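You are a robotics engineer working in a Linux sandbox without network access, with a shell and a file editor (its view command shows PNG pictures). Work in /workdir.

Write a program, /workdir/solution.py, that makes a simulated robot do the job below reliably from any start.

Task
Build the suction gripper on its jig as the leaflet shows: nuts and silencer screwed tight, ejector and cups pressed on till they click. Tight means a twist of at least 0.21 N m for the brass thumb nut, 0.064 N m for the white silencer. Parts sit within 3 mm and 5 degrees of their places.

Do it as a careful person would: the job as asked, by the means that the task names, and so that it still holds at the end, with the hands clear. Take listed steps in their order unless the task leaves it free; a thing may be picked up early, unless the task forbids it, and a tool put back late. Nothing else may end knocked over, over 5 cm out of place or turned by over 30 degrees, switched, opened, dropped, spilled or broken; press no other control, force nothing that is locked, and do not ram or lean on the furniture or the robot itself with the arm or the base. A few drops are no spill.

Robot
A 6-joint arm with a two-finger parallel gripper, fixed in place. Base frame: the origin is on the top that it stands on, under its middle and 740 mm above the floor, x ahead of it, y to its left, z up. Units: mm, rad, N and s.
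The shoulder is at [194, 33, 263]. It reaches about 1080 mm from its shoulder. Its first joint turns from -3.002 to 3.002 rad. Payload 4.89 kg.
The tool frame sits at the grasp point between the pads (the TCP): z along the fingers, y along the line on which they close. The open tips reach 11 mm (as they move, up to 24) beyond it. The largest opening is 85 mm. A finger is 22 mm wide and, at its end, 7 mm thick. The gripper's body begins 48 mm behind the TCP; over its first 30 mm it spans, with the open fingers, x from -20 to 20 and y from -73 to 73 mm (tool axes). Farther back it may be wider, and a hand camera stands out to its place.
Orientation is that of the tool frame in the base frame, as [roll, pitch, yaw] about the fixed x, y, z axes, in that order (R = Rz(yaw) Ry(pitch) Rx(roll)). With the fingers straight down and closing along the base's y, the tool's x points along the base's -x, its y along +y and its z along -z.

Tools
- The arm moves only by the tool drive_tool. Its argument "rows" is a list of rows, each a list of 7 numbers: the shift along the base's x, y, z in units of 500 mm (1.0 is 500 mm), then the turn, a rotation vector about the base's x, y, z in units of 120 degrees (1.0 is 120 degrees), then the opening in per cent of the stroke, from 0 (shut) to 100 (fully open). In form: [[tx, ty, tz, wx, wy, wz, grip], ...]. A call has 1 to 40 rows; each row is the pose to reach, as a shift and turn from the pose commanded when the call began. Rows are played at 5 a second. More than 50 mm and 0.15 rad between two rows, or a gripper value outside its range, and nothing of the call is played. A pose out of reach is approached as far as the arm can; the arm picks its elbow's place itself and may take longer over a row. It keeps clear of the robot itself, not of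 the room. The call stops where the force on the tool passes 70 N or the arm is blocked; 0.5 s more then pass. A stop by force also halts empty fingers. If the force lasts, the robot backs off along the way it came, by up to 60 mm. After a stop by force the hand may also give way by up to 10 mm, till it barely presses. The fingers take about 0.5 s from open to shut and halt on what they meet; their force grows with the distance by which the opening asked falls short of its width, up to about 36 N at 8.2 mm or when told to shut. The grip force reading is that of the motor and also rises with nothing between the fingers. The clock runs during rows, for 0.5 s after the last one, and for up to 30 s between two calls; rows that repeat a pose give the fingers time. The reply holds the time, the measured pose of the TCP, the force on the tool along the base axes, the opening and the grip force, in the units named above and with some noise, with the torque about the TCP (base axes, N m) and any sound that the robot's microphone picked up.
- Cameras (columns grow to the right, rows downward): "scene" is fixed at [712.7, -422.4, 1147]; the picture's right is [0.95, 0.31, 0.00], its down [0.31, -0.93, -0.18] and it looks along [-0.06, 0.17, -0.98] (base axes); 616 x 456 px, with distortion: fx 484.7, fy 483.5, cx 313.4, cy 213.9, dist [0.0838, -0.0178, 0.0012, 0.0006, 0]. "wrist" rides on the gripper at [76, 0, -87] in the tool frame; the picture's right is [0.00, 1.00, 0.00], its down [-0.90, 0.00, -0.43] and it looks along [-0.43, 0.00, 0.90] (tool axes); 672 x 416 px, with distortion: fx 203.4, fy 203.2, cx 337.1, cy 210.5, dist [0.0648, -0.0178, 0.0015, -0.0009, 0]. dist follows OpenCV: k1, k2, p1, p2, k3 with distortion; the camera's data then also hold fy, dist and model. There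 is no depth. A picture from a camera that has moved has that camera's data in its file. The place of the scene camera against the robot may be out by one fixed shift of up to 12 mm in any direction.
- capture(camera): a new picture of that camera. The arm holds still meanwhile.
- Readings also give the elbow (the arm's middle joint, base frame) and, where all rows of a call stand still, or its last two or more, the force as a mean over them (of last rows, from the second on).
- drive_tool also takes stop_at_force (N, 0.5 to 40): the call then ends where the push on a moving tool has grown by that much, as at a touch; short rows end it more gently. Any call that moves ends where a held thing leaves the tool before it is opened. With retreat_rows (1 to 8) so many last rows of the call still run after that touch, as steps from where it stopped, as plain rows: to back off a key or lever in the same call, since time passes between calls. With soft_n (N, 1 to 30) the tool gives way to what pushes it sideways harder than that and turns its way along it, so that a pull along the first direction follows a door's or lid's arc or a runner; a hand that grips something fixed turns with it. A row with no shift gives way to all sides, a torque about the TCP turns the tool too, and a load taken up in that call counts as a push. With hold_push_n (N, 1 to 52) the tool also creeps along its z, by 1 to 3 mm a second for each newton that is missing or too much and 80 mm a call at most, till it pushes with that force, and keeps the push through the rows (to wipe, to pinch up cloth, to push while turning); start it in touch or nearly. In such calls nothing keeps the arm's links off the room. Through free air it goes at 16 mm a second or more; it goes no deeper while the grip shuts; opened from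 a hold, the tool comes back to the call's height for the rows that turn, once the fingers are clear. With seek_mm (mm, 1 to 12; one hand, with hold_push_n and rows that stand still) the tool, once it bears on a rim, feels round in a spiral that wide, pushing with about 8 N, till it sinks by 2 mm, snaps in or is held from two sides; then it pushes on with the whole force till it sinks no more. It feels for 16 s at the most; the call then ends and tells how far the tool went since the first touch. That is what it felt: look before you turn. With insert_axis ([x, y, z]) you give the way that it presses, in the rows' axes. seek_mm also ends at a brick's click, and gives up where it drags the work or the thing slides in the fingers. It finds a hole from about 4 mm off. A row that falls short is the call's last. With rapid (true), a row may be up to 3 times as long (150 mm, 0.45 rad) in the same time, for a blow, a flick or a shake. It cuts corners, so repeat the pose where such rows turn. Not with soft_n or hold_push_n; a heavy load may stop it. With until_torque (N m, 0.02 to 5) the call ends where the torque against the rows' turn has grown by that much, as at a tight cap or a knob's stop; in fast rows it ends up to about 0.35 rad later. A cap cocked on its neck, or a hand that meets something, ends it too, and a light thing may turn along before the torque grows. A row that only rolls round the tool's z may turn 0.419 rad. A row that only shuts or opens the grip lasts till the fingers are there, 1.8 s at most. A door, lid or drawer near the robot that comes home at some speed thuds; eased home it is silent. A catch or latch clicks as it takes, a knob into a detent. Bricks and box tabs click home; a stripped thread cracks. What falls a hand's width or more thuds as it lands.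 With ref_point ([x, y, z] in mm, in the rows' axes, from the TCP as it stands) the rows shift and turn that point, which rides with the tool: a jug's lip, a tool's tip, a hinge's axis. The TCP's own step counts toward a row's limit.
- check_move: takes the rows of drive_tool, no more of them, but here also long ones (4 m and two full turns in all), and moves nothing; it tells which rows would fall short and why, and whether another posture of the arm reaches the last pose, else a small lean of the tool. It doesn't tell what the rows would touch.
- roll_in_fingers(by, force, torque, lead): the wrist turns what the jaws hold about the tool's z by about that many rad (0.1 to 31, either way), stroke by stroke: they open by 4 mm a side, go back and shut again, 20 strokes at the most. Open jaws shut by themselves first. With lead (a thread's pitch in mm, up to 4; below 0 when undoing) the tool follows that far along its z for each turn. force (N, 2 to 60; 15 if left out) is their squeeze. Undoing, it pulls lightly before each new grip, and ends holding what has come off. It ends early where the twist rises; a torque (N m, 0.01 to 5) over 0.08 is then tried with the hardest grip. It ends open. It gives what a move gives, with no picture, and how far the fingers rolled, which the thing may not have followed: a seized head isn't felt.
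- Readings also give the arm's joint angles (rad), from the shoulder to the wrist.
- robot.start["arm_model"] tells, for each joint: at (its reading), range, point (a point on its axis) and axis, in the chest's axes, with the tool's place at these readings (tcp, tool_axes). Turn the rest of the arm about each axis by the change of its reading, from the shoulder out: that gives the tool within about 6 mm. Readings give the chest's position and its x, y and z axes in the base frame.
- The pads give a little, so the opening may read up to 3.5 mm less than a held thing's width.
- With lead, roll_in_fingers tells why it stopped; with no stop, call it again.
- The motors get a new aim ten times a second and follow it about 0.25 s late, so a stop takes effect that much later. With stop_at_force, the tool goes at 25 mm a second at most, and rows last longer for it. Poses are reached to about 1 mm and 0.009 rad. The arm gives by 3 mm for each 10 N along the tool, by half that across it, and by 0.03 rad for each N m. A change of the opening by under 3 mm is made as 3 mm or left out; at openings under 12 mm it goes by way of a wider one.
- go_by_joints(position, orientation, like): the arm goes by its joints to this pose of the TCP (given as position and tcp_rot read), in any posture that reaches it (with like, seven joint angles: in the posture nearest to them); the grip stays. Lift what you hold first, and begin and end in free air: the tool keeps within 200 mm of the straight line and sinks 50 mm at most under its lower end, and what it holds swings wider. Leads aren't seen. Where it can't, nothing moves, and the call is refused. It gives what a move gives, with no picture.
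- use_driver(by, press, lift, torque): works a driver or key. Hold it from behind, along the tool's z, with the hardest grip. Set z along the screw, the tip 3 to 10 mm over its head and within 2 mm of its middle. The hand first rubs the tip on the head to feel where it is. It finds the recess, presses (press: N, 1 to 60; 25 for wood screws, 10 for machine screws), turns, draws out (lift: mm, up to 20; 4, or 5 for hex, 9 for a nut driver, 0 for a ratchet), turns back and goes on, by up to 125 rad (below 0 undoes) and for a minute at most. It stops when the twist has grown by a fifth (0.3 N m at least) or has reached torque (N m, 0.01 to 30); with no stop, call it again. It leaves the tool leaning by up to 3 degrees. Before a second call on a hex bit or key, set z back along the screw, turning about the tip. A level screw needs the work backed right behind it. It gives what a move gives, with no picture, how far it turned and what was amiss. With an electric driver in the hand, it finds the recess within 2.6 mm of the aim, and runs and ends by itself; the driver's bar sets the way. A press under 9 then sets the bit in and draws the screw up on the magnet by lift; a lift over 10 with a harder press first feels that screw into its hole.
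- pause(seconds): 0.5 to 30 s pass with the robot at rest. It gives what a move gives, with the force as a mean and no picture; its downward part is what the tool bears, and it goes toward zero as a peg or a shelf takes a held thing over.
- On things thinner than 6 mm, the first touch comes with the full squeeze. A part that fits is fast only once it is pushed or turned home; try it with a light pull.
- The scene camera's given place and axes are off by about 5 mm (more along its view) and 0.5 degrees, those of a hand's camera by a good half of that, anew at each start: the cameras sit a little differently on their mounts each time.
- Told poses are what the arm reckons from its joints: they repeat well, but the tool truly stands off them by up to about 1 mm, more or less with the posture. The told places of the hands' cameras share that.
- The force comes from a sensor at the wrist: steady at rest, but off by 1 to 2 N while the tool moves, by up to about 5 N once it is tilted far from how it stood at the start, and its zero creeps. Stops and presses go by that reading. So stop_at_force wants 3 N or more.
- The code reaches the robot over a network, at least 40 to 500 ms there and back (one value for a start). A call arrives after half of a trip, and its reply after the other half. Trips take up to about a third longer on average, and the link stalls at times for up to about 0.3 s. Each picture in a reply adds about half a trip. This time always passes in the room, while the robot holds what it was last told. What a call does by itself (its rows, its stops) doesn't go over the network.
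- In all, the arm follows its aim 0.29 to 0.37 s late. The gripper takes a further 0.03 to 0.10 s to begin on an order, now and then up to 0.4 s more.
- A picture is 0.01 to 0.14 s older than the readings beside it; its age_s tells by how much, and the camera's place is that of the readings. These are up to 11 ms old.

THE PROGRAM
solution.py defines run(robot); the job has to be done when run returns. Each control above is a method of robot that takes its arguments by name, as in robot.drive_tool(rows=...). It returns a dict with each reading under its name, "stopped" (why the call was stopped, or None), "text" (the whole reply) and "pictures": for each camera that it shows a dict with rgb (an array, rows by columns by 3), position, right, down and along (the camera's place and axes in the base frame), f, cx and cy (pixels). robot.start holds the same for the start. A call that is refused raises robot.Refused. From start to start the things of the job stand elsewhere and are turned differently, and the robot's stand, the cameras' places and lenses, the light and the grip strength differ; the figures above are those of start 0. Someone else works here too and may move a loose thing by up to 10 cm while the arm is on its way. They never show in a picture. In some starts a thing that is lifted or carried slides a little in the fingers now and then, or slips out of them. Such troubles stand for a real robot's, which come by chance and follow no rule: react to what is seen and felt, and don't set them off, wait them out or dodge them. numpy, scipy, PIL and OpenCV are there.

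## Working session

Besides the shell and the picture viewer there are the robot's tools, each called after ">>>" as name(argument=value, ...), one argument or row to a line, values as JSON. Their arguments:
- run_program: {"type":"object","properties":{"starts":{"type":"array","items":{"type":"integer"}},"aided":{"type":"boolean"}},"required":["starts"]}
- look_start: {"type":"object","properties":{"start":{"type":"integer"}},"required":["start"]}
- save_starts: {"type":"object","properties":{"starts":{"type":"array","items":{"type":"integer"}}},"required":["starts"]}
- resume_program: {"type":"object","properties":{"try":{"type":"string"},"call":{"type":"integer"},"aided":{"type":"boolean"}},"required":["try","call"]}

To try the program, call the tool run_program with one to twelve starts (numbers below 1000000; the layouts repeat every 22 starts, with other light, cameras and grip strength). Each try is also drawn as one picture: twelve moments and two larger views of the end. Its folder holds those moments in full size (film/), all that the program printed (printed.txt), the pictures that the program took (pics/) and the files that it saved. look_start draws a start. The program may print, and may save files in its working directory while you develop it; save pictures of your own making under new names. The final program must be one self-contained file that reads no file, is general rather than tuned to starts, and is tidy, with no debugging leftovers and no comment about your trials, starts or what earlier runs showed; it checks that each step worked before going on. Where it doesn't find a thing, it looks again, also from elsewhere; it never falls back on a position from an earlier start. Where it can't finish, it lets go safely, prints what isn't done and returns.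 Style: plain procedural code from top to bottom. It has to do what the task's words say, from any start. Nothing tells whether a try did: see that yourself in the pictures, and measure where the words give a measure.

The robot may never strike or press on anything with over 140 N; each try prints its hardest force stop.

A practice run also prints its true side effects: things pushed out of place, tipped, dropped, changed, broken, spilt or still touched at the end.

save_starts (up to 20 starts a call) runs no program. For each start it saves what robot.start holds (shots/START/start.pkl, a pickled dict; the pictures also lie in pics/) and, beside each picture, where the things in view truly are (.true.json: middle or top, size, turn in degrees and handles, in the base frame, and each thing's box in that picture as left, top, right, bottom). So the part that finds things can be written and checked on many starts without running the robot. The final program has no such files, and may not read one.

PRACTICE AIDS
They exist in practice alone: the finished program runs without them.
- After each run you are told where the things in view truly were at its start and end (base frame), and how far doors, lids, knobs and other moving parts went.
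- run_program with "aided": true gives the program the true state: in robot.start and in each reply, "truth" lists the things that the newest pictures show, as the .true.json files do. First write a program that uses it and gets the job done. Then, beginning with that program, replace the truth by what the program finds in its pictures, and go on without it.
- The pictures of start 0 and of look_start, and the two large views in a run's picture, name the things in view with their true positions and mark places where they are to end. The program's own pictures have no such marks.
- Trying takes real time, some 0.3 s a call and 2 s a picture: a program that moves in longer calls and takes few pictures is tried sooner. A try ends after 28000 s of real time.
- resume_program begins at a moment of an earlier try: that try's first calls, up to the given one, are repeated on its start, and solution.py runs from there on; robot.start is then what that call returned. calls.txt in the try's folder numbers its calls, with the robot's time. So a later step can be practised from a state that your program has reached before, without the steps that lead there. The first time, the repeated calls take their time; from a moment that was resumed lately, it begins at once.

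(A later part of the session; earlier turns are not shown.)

>>> run_program(
  starts=[203,206,210,212,215,217,218,220,221,222,227,241],
)

```text
start 203: the program ran to its end; ended at 1751 s after 960 calls; force stops 0; side effects: none; picture: runs/054_start203/film.png
truly, at the start (base frame, mm): gripper spine middle [232.0, -224.0, 20.0], turned -16.0 degrees; black cup rail middle [355.0, -18.0, 23.0], turned 16.0 degrees; yellow buffer sleeve middle [562.0, -228.0, 11.0], turned -88.0 degrees; yellow buffer sleeve middle [664.0, 79.0, 11.0], turned 20.0 degrees; black cup rail middle [273.0, -26.0, 23.0], turned 1.0 degrees; yellow buffer sleeve middle [639.0, -202.0, 11.0], turned -88.0 degrees; yellow buffer sleeve middle [688.0, 33.0, 11.0], turned -118.0 degrees; brass thumb nut middle [498.0, -223.0, 8.0], turned 177.0 degrees; blue suction cup middle [832.0, 130.0, 17.0], turned -170.0 degrees; blue suction cup middle [725.0, -269.0, 17.0], turned -35.0 degrees; brass thumb nut middle [757.0, -200.0, 16.0], turned -118.0 degrees; blue suction cup middle [1045.0, -79.0, 17.0], turned 166.0 degrees; blue suction cup middle [727.0, 90.0, 17.0], turned 70.0 degrees; red vacuum ejector middle [173.0, -51.0, 13.0], turned -97.0 degrees; white silencer middle [851.0, -249.0, 11.0], turned 109.0 degrees; leaflet middle [535.0, 255.0, 133.0], turned -7.0 degrees
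truly, at the end (base frame, mm): gripper spine middle [550.0, -60.0, 60.0], turned 0.0 degrees; black cup rail middle [455.0, -59.0, 79.0], turned -1.0 degrees; yellow buffer sleeve middle [645.0, -140.0, 81.0], turned -71.0 degrees; black cup rail middle [645.0, -60.0, 79.0], turned 0.0 degrees; yellow buffer sleeve middle [645.0, 19.0, 81.0], turned -72.0 degrees; yellow buffer sleeve middle [454.0, -139.0, 81.0], turned -148.0 degrees; brass thumb nut middle [645.0, -60.0, 78.0], turned 177.0 degrees; blue suction cup middle [456.0, 21.0, 109.0], turned -121.0 degrees; blue suction cup middle [645.0, 20.0, 109.0], turned -19.0 degrees; brass thumb nut middle [455.0, -60.0, 78.0], turned -157.0 degrees; blue suction cup middle [645.0, -140.0, 109.0], turned -165.0 degrees; blue suction cup middle [454.0, -139.0, 109.0], turned 38.0 degrees; red vacuum ejector middle [550.0, -60.0, 69.0], turned 0.0 degrees; white silencer middle [550.0, -60.0, 91.0], turned 76.0 degrees; leaflet middle [535.0, 255.0, 133.0], turned -7.0 degrees
The gripper is built.

start 206: the program ran to its end; ended at 1962 s after 958 calls; force stops 0; side effects: none; picture: runs/054_start206/film.png
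truly, at the start (base frame, mm): gripper spine middle [221.0, -404.0, 20.0], turned 2.0 degrees; black cup rail middle [265.0, -179.0, 23.0], turned -25.0 degrees; yellow buffer sleeve middle [678.0, -440.0, 19.0], turned 5.0 degrees; yellow buffer sleeve middle [805.0, -442.0, 19.0], turned 39.0 degrees; black cup rail middle [481.0, -424.0, 23.0], turned -112.0 degrees; yellow buffer sleeve middle [822.0, -314.0, 19.0], turned -100.0 degrees; yellow buffer sleeve middle [873.0, -339.0, 19.0], turned 20.0 degrees; brass thumb nut middle [940.0, -178.0, 8.0], turned -179.0 degrees; blue suction cup middle [850.0, -126.0, 17.0], turned 141.0 degrees; blue suction cup middle [740.0, -138.0, 17.0], turned -47.0 degrees; brass thumb nut middle [760.0, -297.0, 16.0], turned 165.0 degrees; blue suction cup middle [627.0, -132.0, 17.0], turned 156.0 degrees; blue suction cup middle [926.0, -360.0, 25.0], turned -14.0 degrees; red vacuum ejector middle [221.0, -334.0, 13.0], turned 160.0 degrees; white silencer middle [1007.0, -224.0, 11.0], turned 62.0 degrees; leaflet middle [487.0, 58.0, 133.0], turned -2.0 degrees
truly, at the end (base frame, mm): gripper spine middle [500.0, -260.0, 60.0], turned 0.0 degrees; black cup rail middle [405.0, -259.0, 79.0], turned -1.0 degrees; yellow buffer sleeve middle [404.0, -339.0, 81.0], turned -10.0 degrees; yellow buffer sleeve middle [596.0, -181.0, 81.0], turned 51.0 degrees; black cup rail middle [595.0, -260.0, 79.0], turned 179.0 degrees; yellow buffer sleeve middle [406.0, -179.0, 81.0], turned -115.0 degrees; yellow buffer sleeve middle [594.0, -340.0, 81.0], turned 5.0 degrees; brass thumb nut middle [405.0, -259.0, 78.0], turned 108.0 degrees; blue suction cup middle [406.0, -179.0, 109.0], turned 109.0 degrees; blue suction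 cup middle [594.0, -340.0, 109.0], turned -63.0 degrees; brass thumb nut middle [595.0, -261.0, 78.0], turned 134.0 degrees; blue suction cup middle [596.0, -180.0, 109.0], turned 142.0 degrees; blue suction cup middle [404.0, -339.0, 109.0], turned -14.0 degrees; red vacuum ejector middle [500.0, -260.0, 69.0], turned 180.0 degrees; white silencer middle [500.0, -260.0, 91.0], turned -127.0 degrees; leaflet middle [488.0, 59.0, 133.0], turned -1.0 degrees
Trying again: the nut has left the fingers.
Trying again: there is no room to move the silencer.
The gripper is built.

start 210: the program ran to its end; ended at 1941 s after 941 calls; force stops 0; side effects: none; picture: runs/054_start210/film.png
truly, at the start (base frame, mm): gripper spine middle [208.0, -485.0, 20.0], turned -10.0 degrees; black cup rail middle [271.0, -317.0, 23.0], turned 0.0 degrees; yellow buffer sleeve middle [877.0, -344.0, 19.0], turned -43.0 degrees; yellow buffer sleeve middle [639.0, -515.0, 11.0], turned -54.0 degrees; black cup rail middle [201.0, -241.0, 23.0], turned 0.0 degrees; yellow buffer sleeve middle [843.0, -173.0, 11.0], turned 47.0 degrees; yellow buffer sleeve middle [493.0, -459.0, 11.0], turned 175.0 degrees; brass thumb nut middle [404.0, -251.0, 18.0], turned -123.0 degrees; blue suction cup middle [644.0, -407.0, 25.0], turned 93.0 degrees; blue suction cup middle [858.0, -415.0, 25.0], turned -110.0 degrees; brass thumb nut middle [390.0, -465.0, 8.0], turned -55.0 degrees; blue suction cup middle [581.0, -453.0, 17.0], turned -98.0 degrees; blue suction cup middle [649.0, -210.0, 17.0], turned -85.0 degrees; red vacuum ejector middle [38.0, -238.0, 13.0], turned -38.0 degrees; white silencer middle [501.0, -518.0, 11.0], turned -32.0 degrees; leaflet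 middle [463.0, -44.0, 133.0], turned -7.0 degrees
truly, at the end (base frame, mm): gripper spine middle [450.0, -310.0, 60.0], turned 0.0 degrees; black cup rail middle [545.0, -311.0, 79.0], turned -180.0 degrees; yellow buffer sleeve middle [356.0, -230.0, 81.0], turned -72.0 degrees; black cup rail middle [355.0, -310.0, 79.0], turned 0.0 degrees; yellow buffer sleeve middle [355.0, -390.0, 81.0], turned 3.0 degrees; yellow buffer sleeve middle [545.0, -231.0, 81.0], turned -169.0 degrees; brass thumb nut middle [545.0, -311.0, 78.0], turned -161.0 degrees; blue suction cup middle [545.0, -391.0, 109.0], turned 94.0 degrees; blue suction cup middle [356.0, -230.0, 109.0], turned -144.0 degrees; brass thumb nut middle [355.0, -309.0, 78.0], turned -89.0 degrees; blue suction cup middle [545.0, -231.0, 109.0], turned -96.0 degrees; blue suction cup middle [355.0, -390.0, 109.0], turned -116.0 degrees; red vacuum ejector middle [450.0, -310.0, 69.0], turned -1.0 degrees; white silencer middle [450.0, -310.0, 91.0], turned -17.0 degrees; leaflet middle [463.0, -42.0, 133.0], turned -7.0 degrees; parts board middle [760.0, -341.0, 10.0], turned 1.0 degrees
The gripper is built.

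start 212: the program ran to its end; ended at 2355 s after 1419 calls; force stops 0; side effects: none; picture: runs/054_start212/film.png
truly, at the start (base frame, mm): gripper spine middle [238.0, -536.0, 20.0], turned 1.0 degrees; black cup rail middle [306.0, -295.0, 23.0], turned -15.0 degrees; yellow buffer sleeve middle [805.0, -355.0, 19.0], turned 43.0 degrees; yellow buffer sleeve middle [892.0, -405.0, 19.0], turned -150.0 degrees; black cup rail middle [207.0, -347.0, 23.0], turned -2.0 degrees; yellow buffer sleeve middle [649.0, -344.0, 10.0], turned 88.0 degrees; yellow buffer sleeve middle [754.0, -211.0, 11.0], turned -150.0 degrees; brass thumb nut middle [743.0, -518.0, 12.0], turned -18.0 degrees; blue suction cup middle [852.0, -484.0, 25.0], turned -72.0 degrees; blue suction cup middle [484.0, -311.0, 27.0], turned -17.0 degrees; brass thumb nut middle [828.0, -555.0, 8.0], turned 113.0 degrees; blue suction cup middle [555.0, -543.0, 17.0], turned -177.0 degrees; blue suction cup middle [637.0, -422.0, 17.0], turned -132.0 degrees; red vacuum ejector middle [134.0, -299.0, 13.0], turned -13.0 degrees; white silencer middle [859.0, -272.0, 11.0], turned -54.0 degrees; leaflet middle [573.0, -52.0, 133.0], turned 4.0 degrees
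truly, at the end (base frame, mm): gripper spine middle [500.0, -360.0, 60.0], turned 0.0 degrees; black cup rail middle [405.0, -360.0, 79.0], turned 0.0 degrees; yellow buffer sleeve middle [595.0, -440.0, 81.0], turned 28.0 degrees; yellow buffer sleeve middle [404.0, -440.0, 81.0], turned 166.0 degrees; black cup rail middle [595.0, -360.0, 79.0], turned 0.0 degrees; yellow buffer sleeve middle [594.0, -280.0, 81.0], turned 35.0 degrees; yellow buffer sleeve middle [406.0, -280.0, 81.0], turned -179.0 degrees; brass thumb nut middle [595.0, -360.0, 78.0], turned 16.0 degrees; blue suction cup middle [405.0, -280.0, 109.0], turned -90.0 degrees; blue suction cup middle [594.0, -280.0, 109.0], turned -15.0 degrees; brass thumb nut middle [405.0, -360.0, 78.0], turned 66.0 degrees; blue suction cup middle [595.0, -440.0, 109.0], turned -175.0 degrees; blue suction cup middle [404.0, -440.0, 109.0], turned -161.0 degrees; red vacuum ejector middle [500.0, -360.0, 69.0], turned 0.0 degrees; white silencer middle [500.0, -360.0, 91.0], turned -144.0 degrees; leaflet middle [575.0, -50.0, 133.0], turned 4.0 degrees
Trying again: the sleeve has left the fingers.
Trying again: the rail does not go in.
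Trying again: the rail has left the fingers.
The gripper is built.

start 215: the program ran to its end; ended at 1521 s after 825 calls; force stops 0; side effects: none; picture: runs/054_start215/film.png
truly, at the start (base frame, mm): gripper spine middle [305.0, -301.0, 20.0], turned -8.0 degrees; black cup rail middle [361.0, -100.0, 23.0], turned 6.0 degrees; yellow buffer sleeve middle [741.0, -359.0, 11.0], turned -132.0 degrees; yellow buffer sleeve middle [875.0, -357.0, 11.0], turned -160.0 degrees; black cup rail middle [276.0, -138.0, 23.0], turned -2.0 degrees; yellow buffer sleeve middle [725.0, -99.0, 19.0], turned 29.0 degrees; yellow buffer sleeve middle [867.0, -245.0, 19.0], turned 74.0 degrees; brass thumb nut middle [1023.0, -124.0, 8.0], turned 39.0 degrees; blue suction cup middle [480.0, -311.0, 17.0], turned 109.0 degrees; blue suction cup middle [648.0, -279.0, 17.0], turned -15.0 degrees; brass thumb nut middle [857.0, -180.0, 16.0], turned 17.0 degrees; blue suction cup middle [764.0, -40.0, 17.0], turned -114.0 degrees; blue suction cup middle [833.0, -60.0, 17.0], turned -12.0 degrees; red vacuum ejector middle [181.0, -65.0, 13.0], turned 6.0 degrees; white silencer middle [653.0, -349.0, 11.0], turned 92.0 degrees; leaflet middle [656.0, 136.0, 133.0], turned 8.0 degrees
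truly, at the end (base frame, mm): gripper spine middle [550.0, -160.0, 60.0], turned 180.0 degrees; black cup rail middle [455.0, -159.0, 79.0], turned -1.0 degrees; yellow buffer sleeve middle [456.0, -80.0, 81.0], turned -119.0 degrees; yellow buffer sleeve middle [455.0, -240.0, 81.0], turned -177.0 degrees; black cup rail middle [645.0, -161.0, 79.0], turned 0.0 degrees; yellow buffer sleeve middle [645.0, -241.0, 81.0], turned 15.0 degrees; yellow buffer sleeve middle [645.0, -81.0, 81.0], turned 73.0 degrees; brass thumb nut middle [455.0, -159.0, 78.0], turned -20.0 degrees; blue suction cup middle [456.0, -79.0, 109.0], turned 125.0 degrees; blue suction cup middle [645.0, -81.0, 109.0], turned 0.0 degrees; brass thumb nut middle [645.0, -161.0, 78.0], turned -16.0 degrees; blue suction cup middle [455.0, -239.0, 109.0], turned -144.0 degrees; blue suction cup middle [645.0, -241.0, 109.0], turned -27.0 degrees; red vacuum ejector middle [550.0, -160.0, 69.0], turned 180.0 degrees; white silencer middle [550.0, -160.0, 91.0], turned -160.0 degrees; leaflet middle [656.0, 136.0, 133.0], turned 8.0 degrees
The gripper is built.

start 217: the program ran to its end; ended at 1774 s after 1039 calls; force stops 0; side effects: none; picture: runs/054_start217/film.png
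truly, at the start (base frame, mm): gripper spine middle [502.0, -158.0, 20.0], turned 59.0 degrees; black cup rail middle [432.0, 97.0, 23.0], turned -135.0 degrees; yellow buffer sleeve middle [794.0, 126.0, 11.0], turned -126.0 degrees; yellow buffer sleeve middle [669.0, 50.0, 10.0], turned -137.0 degrees; black cup rail middle [417.0, 6.0, 23.0], turned 57.0 degrees; yellow buffer sleeve middle [856.0, 139.0, 11.0], turned -28.0 degrees; yellow buffer sleeve middle [764.0, 187.0, 21.0], turned 95.0 degrees; brass thumb nut middle [688.0, 186.0, 18.0], turned 3.0 degrees; blue suction cup middle [969.0, 540.0, 17.0], turned 83.0 degrees; blue suction cup middle [566.0, 194.0, 27.0], turned -57.0 degrees; brass thumb nut middle [760.0, 552.0, 8.0], turned 119.0 degrees; blue suction cup middle [938.0, 357.0, 25.0], turned 30.0 degrees; blue suction cup middle [915.0, 219.0, 17.0], turned -157.0 degrees; red vacuum ejector middle [324.0, -104.0, 13.0], turned 52.0 degrees; white silencer middle [762.0, 44.0, 11.0], turned -101.0 degrees; parts board middle [842.0, 351.0, 10.0], turned 46.0 degrees
truly, at the end (base frame, mm): gripper spine middle [608.0, 169.0, 60.0], turned 45.0 degrees; black cup rail middle [540.0, 102.0, 79.0], turned -135.0 degrees; yellow buffer sleeve middle [620.0, 293.0, 81.0], turned 153.0 degrees; black cup rail middle [676.0, 236.0, 79.0], turned 45.0 degrees; yellow buffer sleeve middle [485.0, 159.0, 81.0], turned -30.0 degrees; brass thumb nut middle [540.0, 103.0, 78.0], turned -29.0 degrees; blue suction cup middle [484.0, 159.0, 109.0], turned 96.0 degrees; blue suction cup middle [732.0, 179.0, 109.0], turned -41.0 degrees; brass thumb nut middle [676.0, 236.0, 78.0], turned 65.0 degrees; blue suction cup middle [597.0, 46.0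, 109.0], turned 31.0 degrees; blue suction cup middle [619.0, 293.0, 109.0], turned -142.0 degrees; red vacuum ejector middle [608.0, 169.0, 69.0], turned -135.0 degrees; white silencer middle [608.0, 169.0, 91.0], turned -52.0 degrees; leaflet middle [313.0, 332.0, 133.0], turned 39.0 degrees
The gripper is built.

start 218: the program ran to its end; ended at 2579 s after 1348 calls; force stops 0; side effects: none; picture: runs/054_start218/film.png
truly, at the start (base frame, mm): gripper spine middle [412.0, -296.0, 20.0], turned 51.0 degrees; black cup rail middle [368.0, -44.0, 23.0], turned -133.0 degrees; yellow buffer sleeve middle [641.0, 369.0, 11.0], turned -36.0 degrees; yellow buffer sleeve middle [985.0, 336.0, 11.0], turned -142.0 degrees; black cup rail middle [291.0, -152.0, 23.0], turned 24.0 degrees; yellow buffer sleeve middle [756.0, 133.0, 19.0], turned 113.0 degrees; yellow buffer sleeve middle [791.0, 319.0, 19.0], turned 139.0 degrees; brass thumb nut middle [577.0, -146.0, 8.0], turned -78.0 degrees; blue suction cup middle [782.0, 1.0, 17.0], turned -62.0 degrees; blue suction cup middle [616.0, -53.0, 17.0], turned -62.0 degrees; brass thumb nut middle [899.0, 130.0, 8.0], turned 150.0 degrees; blue suction cup middle [529.0, 96.0, 27.0], turned -97.0 degrees; blue suction cup middle [711.0, 216.0, 25.0], turned -105.0 degrees; red vacuum ejector middle [490.0, -310.0, 13.0], turned 47.0 degrees; white silencer middle [848.0, 32.0, 11.0], turned -80.0 degrees; leaflet middle [352.0, 299.0, 133.0], turned 47.0 degrees
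truly, at the end (base frame, mm): gripper spine middle [537.0, 28.0, 60.0], turned 45.0 degrees; black cup rail middle [603.0, 96.0, 79.0], turned 45.0 degrees; yellow buffer sleeve middle [414.0, 18.0, 81.0], turned -82.0 degrees; yellow buffer sleeve middle [527.0, -95.0, 81.0], turned -157.0 degrees; black cup rail middle [470.0, -39.0, 79.0], turned 45.0 degrees; yellow buffer sleeve middle [547.0, 152.0, 81.0], turned 125.0 degrees; brass thumb nut middle [470.0, -39.0, 78.0], turned -107.0 degrees; blue suction cup middle [527.0, -95.0, 109.0], turned -73.0 degrees; blue suction cup middle [413.0, 18.0, 109.0], turned -123.0 degrees; brass thumb nut middle [604.0, 96.0, 78.0], turned 117.0 degrees; blue suction cup middle [547.0, 153.0, 109.0], turned -80.0 degrees; blue suction cup middle [660.0, 39.0, 109.0], turned -107.0 degrees; red vacuum ejector middle [537.0, 28.0, 69.0], turned 45.0 degrees; white silencer middle [537.0, 28.0, 91.0], turned 86.0 degrees; leaflet middle [352.0, 299.0, 133.0], turned 47.0 degrees; parts board middle [780.0, 225.0, 10.0], turned 44.0 degrees
Trying again: the spine has left the fingers.
Trying again: the rail has left the fingers.
Trying again: the cup does not go in.
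Trying again: the cup does not go in.
The gripper is built.

start 220: the program ran to its end; ended at 2028 s after 1142 calls; force stops 0; side effects: none; picture: runs/054_start220/film.png
truly, at the start (base frame, mm): gripper spine middle [269.0, -267.0, 20.0], turned 6.0 degrees; black cup rail middle [411.0, -86.0, 23.0], turned 155.0 degrees; yellow buffer sleeve middle [903.0, -221.0, 19.0], turned 70.0 degrees; yellow buffer sleeve middle [1065.0, -18.0, 11.0], turned 21.0 degrees; black cup rail middle [311.0, -90.0, 23.0], turned 4.0 degrees; yellow buffer sleeve middle [789.0, -69.0, 19.0], turned -149.0 degrees; yellow buffer sleeve middle [874.0, -284.0, 11.0], turned 61.0 degrees; brass thumb nut middle [706.0, 6.0, 10.0], turned -165.0 degrees; blue suction cup middle [528.0, 35.0, 17.0], turned 173.0 degrees; blue suction cup middle [934.0, 45.0, 17.0], turned 80.0 degrees; brass thumb nut middle [814.0, 26.0, 8.0], turned 91.0 degrees; blue suction cup middle [830.0, -143.0, 25.0], turned 153.0 degrees; blue suction cup middle [688.0, -287.0, 17.0], turned 25.0 degrees; red vacuum ejector middle [197.0, -116.0, 13.0], turned 25.0 degrees; white silencer middle [857.0, -7.0, 11.0], turned 122.0 degrees
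truly, at the end (base frame, mm): gripper spine middle [600.0, -110.0, 60.0], turned 0.0 degrees; black cup rail middle [506.0, -109.0, 79.0], turned 179.0 degrees; yellow buffer sleeve middle [697.0, -30.0, 81.0], turned 86.0 degrees; yellow buffer sleeve middle [504.0, -188.0, 81.0], turned 36.0 degrees; black cup rail middle [695.0, -110.0, 79.0], turned -1.0 degrees; yellow buffer sleeve middle [507.0, -29.0, 81.0], turned -135.0 degrees; yellow buffer sleeve middle [695.0, -189.0, 81.0], turned 60.0 degrees; brass thumb nut middle [505.0, -109.0, 78.0], turned -1.0 degrees; blue suction cup middle [695.0, -190.0, 109.0], turned 158.0 degrees; blue suction cup middle [507.0, -29.0, 109.0], turned 65.0 degrees; brass thumb nut middle [695.0, -111.0, 78.0], turned -128.0 degrees; blue suction cup middle [505.0, -189.0, 109.0], turned 133.0 degrees; blue suction cup middle [696.0, -30.0, 109.0], turned 40.0 degrees; red vacuum ejector middle [600.0, -110.0, 69.0], turned -180.0 degrees; white silencer middle [600.0, -110.0, 91.0], turned 139.0 degrees; leaflet middle [623.0, 176.0, 133.0], turned 0.0 degrees
Trying again: the fingers did not close on the silencer.
Trying again: the silencer has left the fingers.
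Trying again: the nut has left the fingers.
The gripper is built.

start 221: the program ran to its end; ended at 2035 s after 1269 calls; force stops 0; side effects: none; picture: runs/054_start221/film.png
truly, at the start (base frame, mm): gripper spine middle [258.0, -500.0, 20.0], turned -179.0 degrees; black cup rail middle [339.0, -270.0, 23.0], turned -43.0 degrees; yellow buffer sleeve middle [483.0, -402.0, 21.0], turned -8.0 degrees; yellow buffer sleeve middle [451.0, -203.0, 11.0], turned 21.0 degrees; black cup rail middle [198.0, -290.0, 23.0], turned -5.0 degrees; yellow buffer sleeve middle [993.0, -466.0, 11.0], turned 135.0 degrees; yellow buffer sleeve middle [685.0, -234.0, 11.0], turned 65.0 degrees; brass thumb nut middle [419.0, -401.0, 18.0], turned 118.0 degrees; blue suction cup middle [678.0, -299.0, 25.0], turned -34.0 degrees; blue suction cup middle [849.0, -225.0, 17.0], turned -77.0 degrees; brass thumb nut middle [784.0, -554.0, 8.0], turned -131.0 degrees; blue suction cup middle [989.0, -287.0, 17.0], turned 144.0 degrees; blue suction cup middle [780.0, -385.0, 25.0], turned -32.0 degrees; red vacuum ejector middle [479.0, -561.0, 13.0], turned 3.0 degrees; white silencer middle [768.0, -253.0, 11.0], turned -29.0 degrees; leaflet middle [472.0, -41.0, 133.0], turned -5.0 degrees
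truly, at the end (base frame, mm): gripper spine middle [500.0, -360.0, 60.0], turned 180.0 degrees; black cup rail middle [595.0, -360.0, 79.0], turned 0.0 degrees; yellow buffer sleeve middle [596.0, -440.0, 81.0], turned -22.0 degrees; yellow buffer sleeve middle [595.0, -281.0, 81.0], turned 21.0 degrees; black cup rail middle [406.0, -360.0, 79.0], turned 0.0 degrees; yellow buffer sleeve middle [405.0, -440.0, 81.0], turned 88.0 degrees; yellow buffer sleeve middle [406.0, -280.0, 81.0], turned 20.0 degrees; brass thumb nut middle [405.0, -360.0, 78.0], turned 86.0 degrees; blue suction cup middle [406.0, -280.0, 109.0], turned -30.0 degrees; blue suction cup middle [596.0, -440.0, 109.0], turned -105.0 degrees; brass thumb nut middle [595.0, -360.0, 78.0], turned 35.0 degrees; blue suction cup middle [405.0, -440.0, 109.0], turned 115.0 degrees; blue suction cup middle [595.0, -280.0, 109.0], turned -34.0 degrees; red vacuum ejector middle [500.0, -360.0, 69.0], turned 0.0 degrees; white silencer middle [500.0, -360.0, 91.0], turned -116.0 degrees; leaflet middle [472.0, -40.0, 133.0], turned -4.0 degrees
Trying again: the spine has left the fingers.
Trying again: the nut has left the fingers.
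Trying again: the cup does not go in.
The gripper is built.

start 222: the program ran to its end; ended at 1866 s after 989 calls; force stops 0; side effects: none; picture: runs/054_start222/film.png
truly, at the start (base frame, mm): gripper spine middle [493.0, -191.0, 20.0], turned -163.0 degrees; black cup rail middle [463.0, -5.0, 23.0], turned 7.0 degrees; yellow buffer sleeve middle [684.0, 123.0, 11.0], turned -174.0 degrees; yellow buffer sleeve middle [883.0, -4.0, 19.0], turned 28.0 degrees; black cup rail middle [319.0, 70.0, 23.0], turned -3.0 degrees; yellow buffer sleeve middle [1017.0, -71.0, 19.0], turned 53.0 degrees; yellow buffer sleeve middle [821.0, -201.0, 11.0], turned 94.0 degrees; brass thumb nut middle [919.0, -167.0, 12.0], turned -17.0 degrees; blue suction cup middle [1086.0, -194.0, 17.0], turned 85.0 degrees; blue suction cup middle [799.0, -141.0, 17.0], turned -96.0 degrees; brass thumb nut middle [977.0, -200.0, 8.0], turned 39.0 degrees; blue suction cup middle [690.0, -195.0, 17.0], turned 74.0 degrees; blue suction cup middle [937.0, 109.0, 17.0], turned 98.0 degrees; red vacuum ejector middle [376.0, -30.0, 13.0], turned 96.0 degrees; white silencer middle [708.0, -76.0, 21.0], turned 96.0 degrees; leaflet middle [639.0, 298.0, 133.0], turned -3.0 degrees
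truly, at the end (base frame, mm): gripper spine middle [650.0, -10.0, 60.0], turned 180.0 degrees; black cup rail middle [744.0, -10.0, 79.0], turned -1.0 degrees; yellow buffer sleeve middle [554.0, -89.0, 81.0], turned 157.0 degrees; yellow buffer sleeve middle [745.0, 70.0, 81.0], turned 30.0 degrees; black cup rail middle [555.0, -9.0, 79.0], turned -1.0 degrees; yellow buffer sleeve middle [743.0, -90.0, 81.0], turned 38.0 degrees; yellow buffer sleeve middle [556.0, 71.0, 81.0], turned 109.0 degrees; brass thumb nut middle [745.0, -11.0, 78.0], turned -11.0 degrees; blue suction cup middle [554.0, -89.0, 109.0], turned 115.0 degrees; blue suction cup middle [556.0, 71.0, 109.0], turned -79.0 degrees; brass thumb nut middle [555.0, -9.0, 78.0], turned -38.0 degrees; blue suction cup middle [745.0, 70.0, 109.0], turned 104.0 degrees; blue suction cup middle [743.0, -90.0, 109.0], turned 80.0 degrees; red vacuum ejector middle [650.0, -10.0, 69.0], turned -179.0 degrees; white silencer middle [650.0, -10.0, 91.0], turned 128.0 degrees; leaflet middle [639.0, 298.0, 133.0], turned -3.0 degrees
The gripper is built.

start 227: the program ran to its end; ended at 1852 s after 973 calls; force stops 0; side effects: none; picture: runs/054_start227/film.png
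truly, at the start (base frame, mm): gripper spine middle [366.0, -319.0, 20.0], turned -7.0 degrees; black cup rail middle [406.0, -109.0, 23.0], turned -161.0 degrees; yellow buffer sleeve middle [814.0, -347.0, 11.0], turned -67.0 degrees; yellow buffer sleeve middle [878.0, -367.0, 11.0], turned 130.0 degrees; black cup rail middle [308.0, -128.0, 23.0], turned 8.0 degrees; yellow buffer sleeve middle [680.0, -354.0, 11.0], turned 92.0 degrees; yellow buffer sleeve middle [752.0, -254.0, 10.0], turned 105.0 degrees; brass thumb nut middle [626.0, -311.0, 8.0], turned 137.0 degrees; blue suction cup middle [764.0, -207.0, 24.0], turned 61.0 degrees; blue suction cup middle [823.0, -19.0, 17.0], turned -47.0 degrees; brass thumb nut middle [886.0, -155.0, 16.0], turned 145.0 degrees; blue suction cup middle [654.0, -116.0, 27.0], turned -113.0 degrees; blue suction cup middle [1008.0, -255.0, 25.0], turned 56.0 degrees; red vacuum ejector middle [204.0, -85.0, 13.0], turned 25.0 degrees; white silencer middle [1079.0, 4.0, 11.0], turned 58.0 degrees
truly, at the end (base frame, mm): gripper spine middle [600.0, -160.0, 60.0], turned 0.0 degrees; black cup rail middle [695.0, -161.0, 79.0], turned 179.0 degrees; yellow buffer sleeve middle [696.0, -80.0, 81.0], turned -53.0 degrees; yellow buffer sleeve middle [694.0, -240.0, 81.0], turned 130.0 degrees; black cup rail middle [505.0, -159.0, 79.0], turned 0.0 degrees; yellow buffer sleeve middle [504.0, -238.0, 81.0], turned 95.0 degrees; yellow buffer sleeve middle [505.0, -79.0, 81.0], turned -63.0 degrees; brass thumb nut middle [505.0, -159.0, 78.0], turned 102.0 degrees; blue suction cup middle [696.0, -81.0, 109.0], turned -145.0 degrees; blue suction cup middle [505.0, -239.0, 109.0], turned -79.0 degrees; brass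 thumb nut middle [695.0, -161.0, 78.0], turned 103.0 degrees; blue suction cup middle [506.0, -79.0, 109.0], turned -112.0 degrees; blue suction cup middle [694.0, -241.0, 109.0], turned 56.0 degrees; red vacuum ejector middle [600.0, -160.0, 69.0], turned -179.0 degrees; white silencer middle [600.0, -160.0, 91.0], turned 23.0 degrees; leaflet middle [577.0, 154.0, 133.0], turned 5.0 degrees
Trying again: the fingers did not close on the sleeve.
The gripper is built.

start 241: the program ran to its end; ended at 1693 s after 840 calls; force stops 0; side effects: none; picture: runs/054_start241/film.png
truly, at the start (base frame, mm): gripper spine middle [396.0, -129.0, 20.0], turned 161.0 degrees; black cup rail middle [418.0, 117.0, 23.0], turned -9.0 degrees; yellow buffer sleeve middle [614.0, -134.0, 11.0], turned -13.0 degrees; yellow buffer sleeve middle [1076.0, 147.0, 11.0], turned -8.0 degrees; black cup rail middle [319.0, 185.0, 23.0], turned -22.0 degrees; yellow buffer sleeve middle [786.0, -154.0, 11.0], turned 27.0 degrees; yellow buffer sleeve middle [838.0, -14.0, 19.0], turned -16.0 degrees; brass thumb nut middle [820.0, 159.0, 8.0], turned 143.0 degrees; blue suction cup middle [538.0, -1.0, 27.0], turned -126.0 degrees; blue suction cup middle [615.0, 86.0, 27.0], turned -86.0 degrees; brass thumb nut middle [718.0, -158.0, 8.0], turned 136.0 degrees; blue suction cup middle [1014.0, -106.0, 25.0], turned -108.0 degrees; blue suction cup middle [951.0, 18.0, 25.0], turned -132.0 degrees; red vacuum ejector middle [186.0, 106.0, 13.0], turned 29.0 degrees; white silencer middle [760.0, -30.0, 11.0], turned -170.0 degrees; leaflet middle [692.0, 315.0, 133.0], turned -7.0 degrees
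truly, at the end (base frame, mm): gripper spine middle [600.0, 40.0, 60.0], turned 180.0 degrees; black cup rail middle [694.0, 39.0, 79.0], turned -1.0 degrees; yellow buffer sleeve middle [505.0, -40.0, 81.0], turned -13.0 degrees; yellow buffer sleeve middle [695.0, 119.0, 81.0], turned 82.0 degrees; black cup rail middle [505.0, 41.0, 79.0], turned 0.0 degrees; yellow buffer sleeve middle [693.0, -41.0, 81.0], turned 27.0 degrees; yellow buffer sleeve middle [505.0, 120.0, 81.0], turned -1.0 degrees; brass thumb nut middle [695.0, 39.0, 78.0], turned 96.0 degrees; blue suction cup middle [505.0, -39.0, 109.0], turned -126.0 degrees; blue suction cup middle [695.0, 119.0, 109.0], turned -85.0 degrees; brass thumb nut middle [505.0, 41.0, 78.0], turned 119.0 degrees; blue suction cup middle [694.0, -41.0, 109.0], turned -97.0 degrees; blue suction cup middle [504.0, 121.0, 109.0], turned -132.0 degrees; red vacuum ejector middle [600.0, 40.0, 69.0], turned 0.0 degrees; white silencer middle [600.0, 40.0, 91.0], turned -72.0 degrees; leaflet middle [692.0, 315.0, 133.0], turned -7.0 degrees
The gripper is built.
```

```bash
cd /workdir; cat chk.py; python3 chk.py "[('054_start203',(456,21,81)),('054_start210',(545,-391,81)),('054_start217',(732,179,81)),('054_start217',(597,46,81)),('054_start218',(660,39,81))]"
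```

```text
import sys,json,glob,numpy as np,cv2
def crops(run,p,n=2):
    out=[]; p=np.array(p,float)
    for f in sorted(glob.glob(f'runs/{run}/pics/*_wrist.json'),key=lambda f:-int(f.split('/')[-1].split('_')[0])):
        j=json.load(open(f)); d=p-j['position']; c=np.array([d@j['right'],d@j['down'],d@j['along']])
        if c[2]<30 or np.hypot(*d[:2])<0.15*abs(d[2]): continue
        x,y=c[:2]/c[2]; r=x*x+y*y; g=1+j['dist'][0]*r+j['dist'][1]*r*r; u,v=int(j['cx']+j['f']*x*g),int(j['cy']+j['fy']*y*g)
        if r>3 or not(35<u<637 and 35<v<250): continue
        im=cv2.resize(cv2.imread(f[:-4]+'png')[v-35:v+35,u-35:u+35],(210,210),interpolation=cv2.INTER_CUBIC)
        cv2.circle(im,(105,105),3,(255,0,255),1); cv2.putText(im,run[-3:]+' '+f.split('/')[-1][:-11],(3,14),0,0.5,(255,255,255),1); out.append(im)
        if len(out)==n: break
    return np.vstack(out+[np.zeros((210,210,3),np.uint8)]*(n-len(out)))
if __name__=='__main__':
    cv2.imwrite('v/chk.png',np.hstack([crops(r,p) for r,p in eval(sys.argv[1])]))
```

View /workdir/v/chk.png

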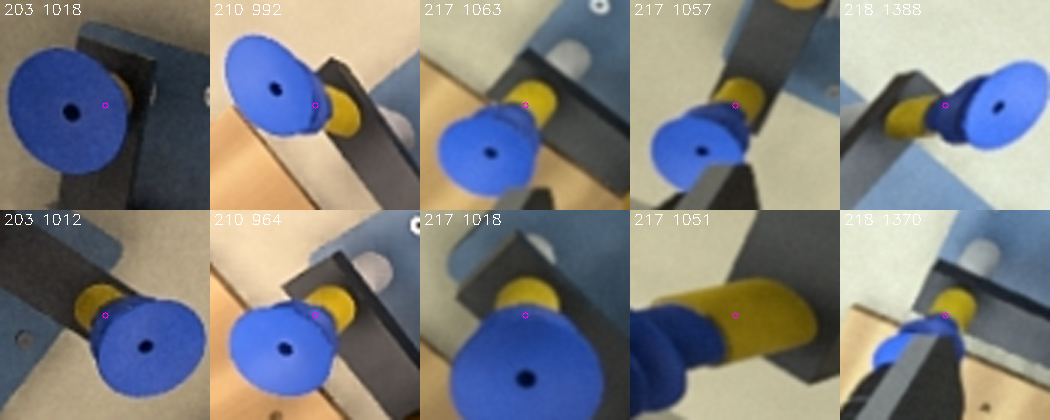

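View /workdir/runs/054_start212/film.png

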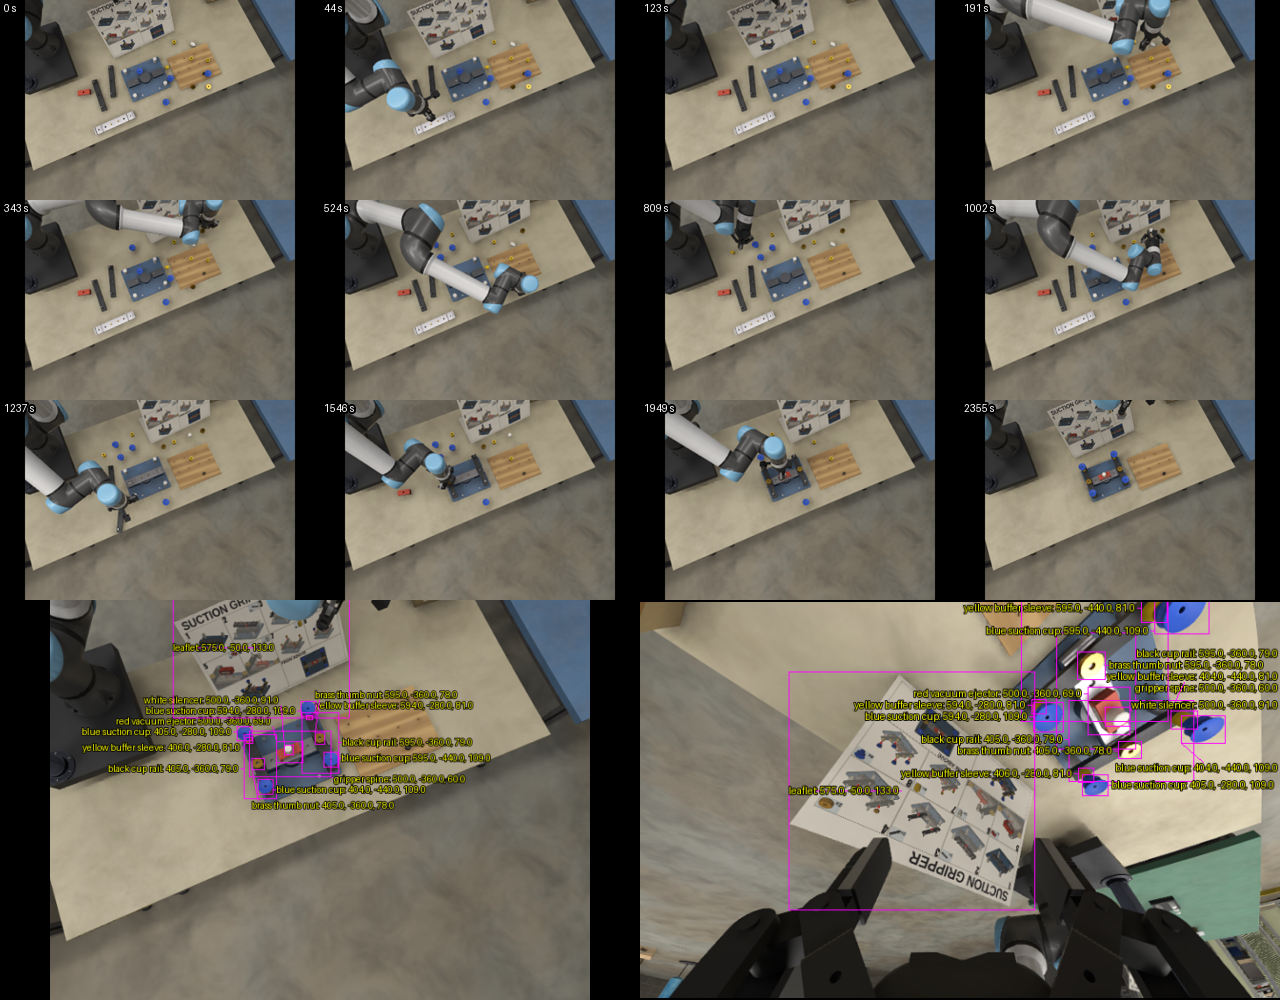

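```bash
cd /workdir; cmp solution.py sol_v054.py && echo same; head -30 solution.py; grep -n "^import\|^from" solution.py; grep -niE "trial|start [0-9]|earlier run|debug|todo|truth|pickle|open\(|imwrite|np\.load" solution.py; grep -n "print(" solution.py; python3 -m pyflakes solution.py 2>/dev/null | head; ls runs/054_start212; for d in runs/054_*; do echo -n "$d "; grep -c "left the fingers" $d/printed.txt; done; grep -h -i "leaflet" -A6 shots/19/pics/*.true.json 2>/dev/null | tr -d ' \n' | cut -c1-200
```

```text
same
"""Builds the suction gripper on its jig.

Lengths are in mm and poses are 4x4 matrices. Every part is found by fitting the edges of its shape to
the hand camera's pictures, picked with a grip that is checked against the room, measured again in the
fingers, and then set, pressed or screwed into its place.
"""
import re
from functools import lru_cache
from heapq import heapify, heappop, heappush
from itertools import product, takewhile

import cv2
import numpy as np
from scipy.optimize import least_squares
from scipy.spatial.transform import Rotation

UP = np.array([0.0, 0.0, 1.0])
W = {}  # all that is known about the robot and the bench in this run


# ---------------------------------------------------------------- geometry

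def unit(v):
    return np.asarray(v, float) / (np.linalg.norm(v, axis=-1, keepdims=True) + 1e-12)


def turn(vector):
    return Rotation.from_rotvec(vector).as_matrix()


7:import re
8:from functools import lru_cache
9:from heapq import heapify, heappop, heappush
10:from itertools import product, takewhile
12:import cv2
13:import numpy as np
14:from scipy.optimize import least_squares
15:from scipy.spatial.transform import Rotation
1819:            print(f'Trying again: {trouble}.')
1925:            print(f'Giving up: {trouble}.')
1930:    print(f"Not done: {', '.join(undone)}." if undone else 'The gripper is built.')
calls.txt
film
film.png
pics
printed.txt
solution.py
runs/054_start203 0
runs/054_start206 1
runs/054_start210 0
runs/054_start212 2
runs/054_start215 0
runs/054_start217 0
runs/054_start218 2
runs/054_start220 2
runs/054_start221 2
runs/054_start222 0
runs/054_start227 0
runs/054_start241 0
```

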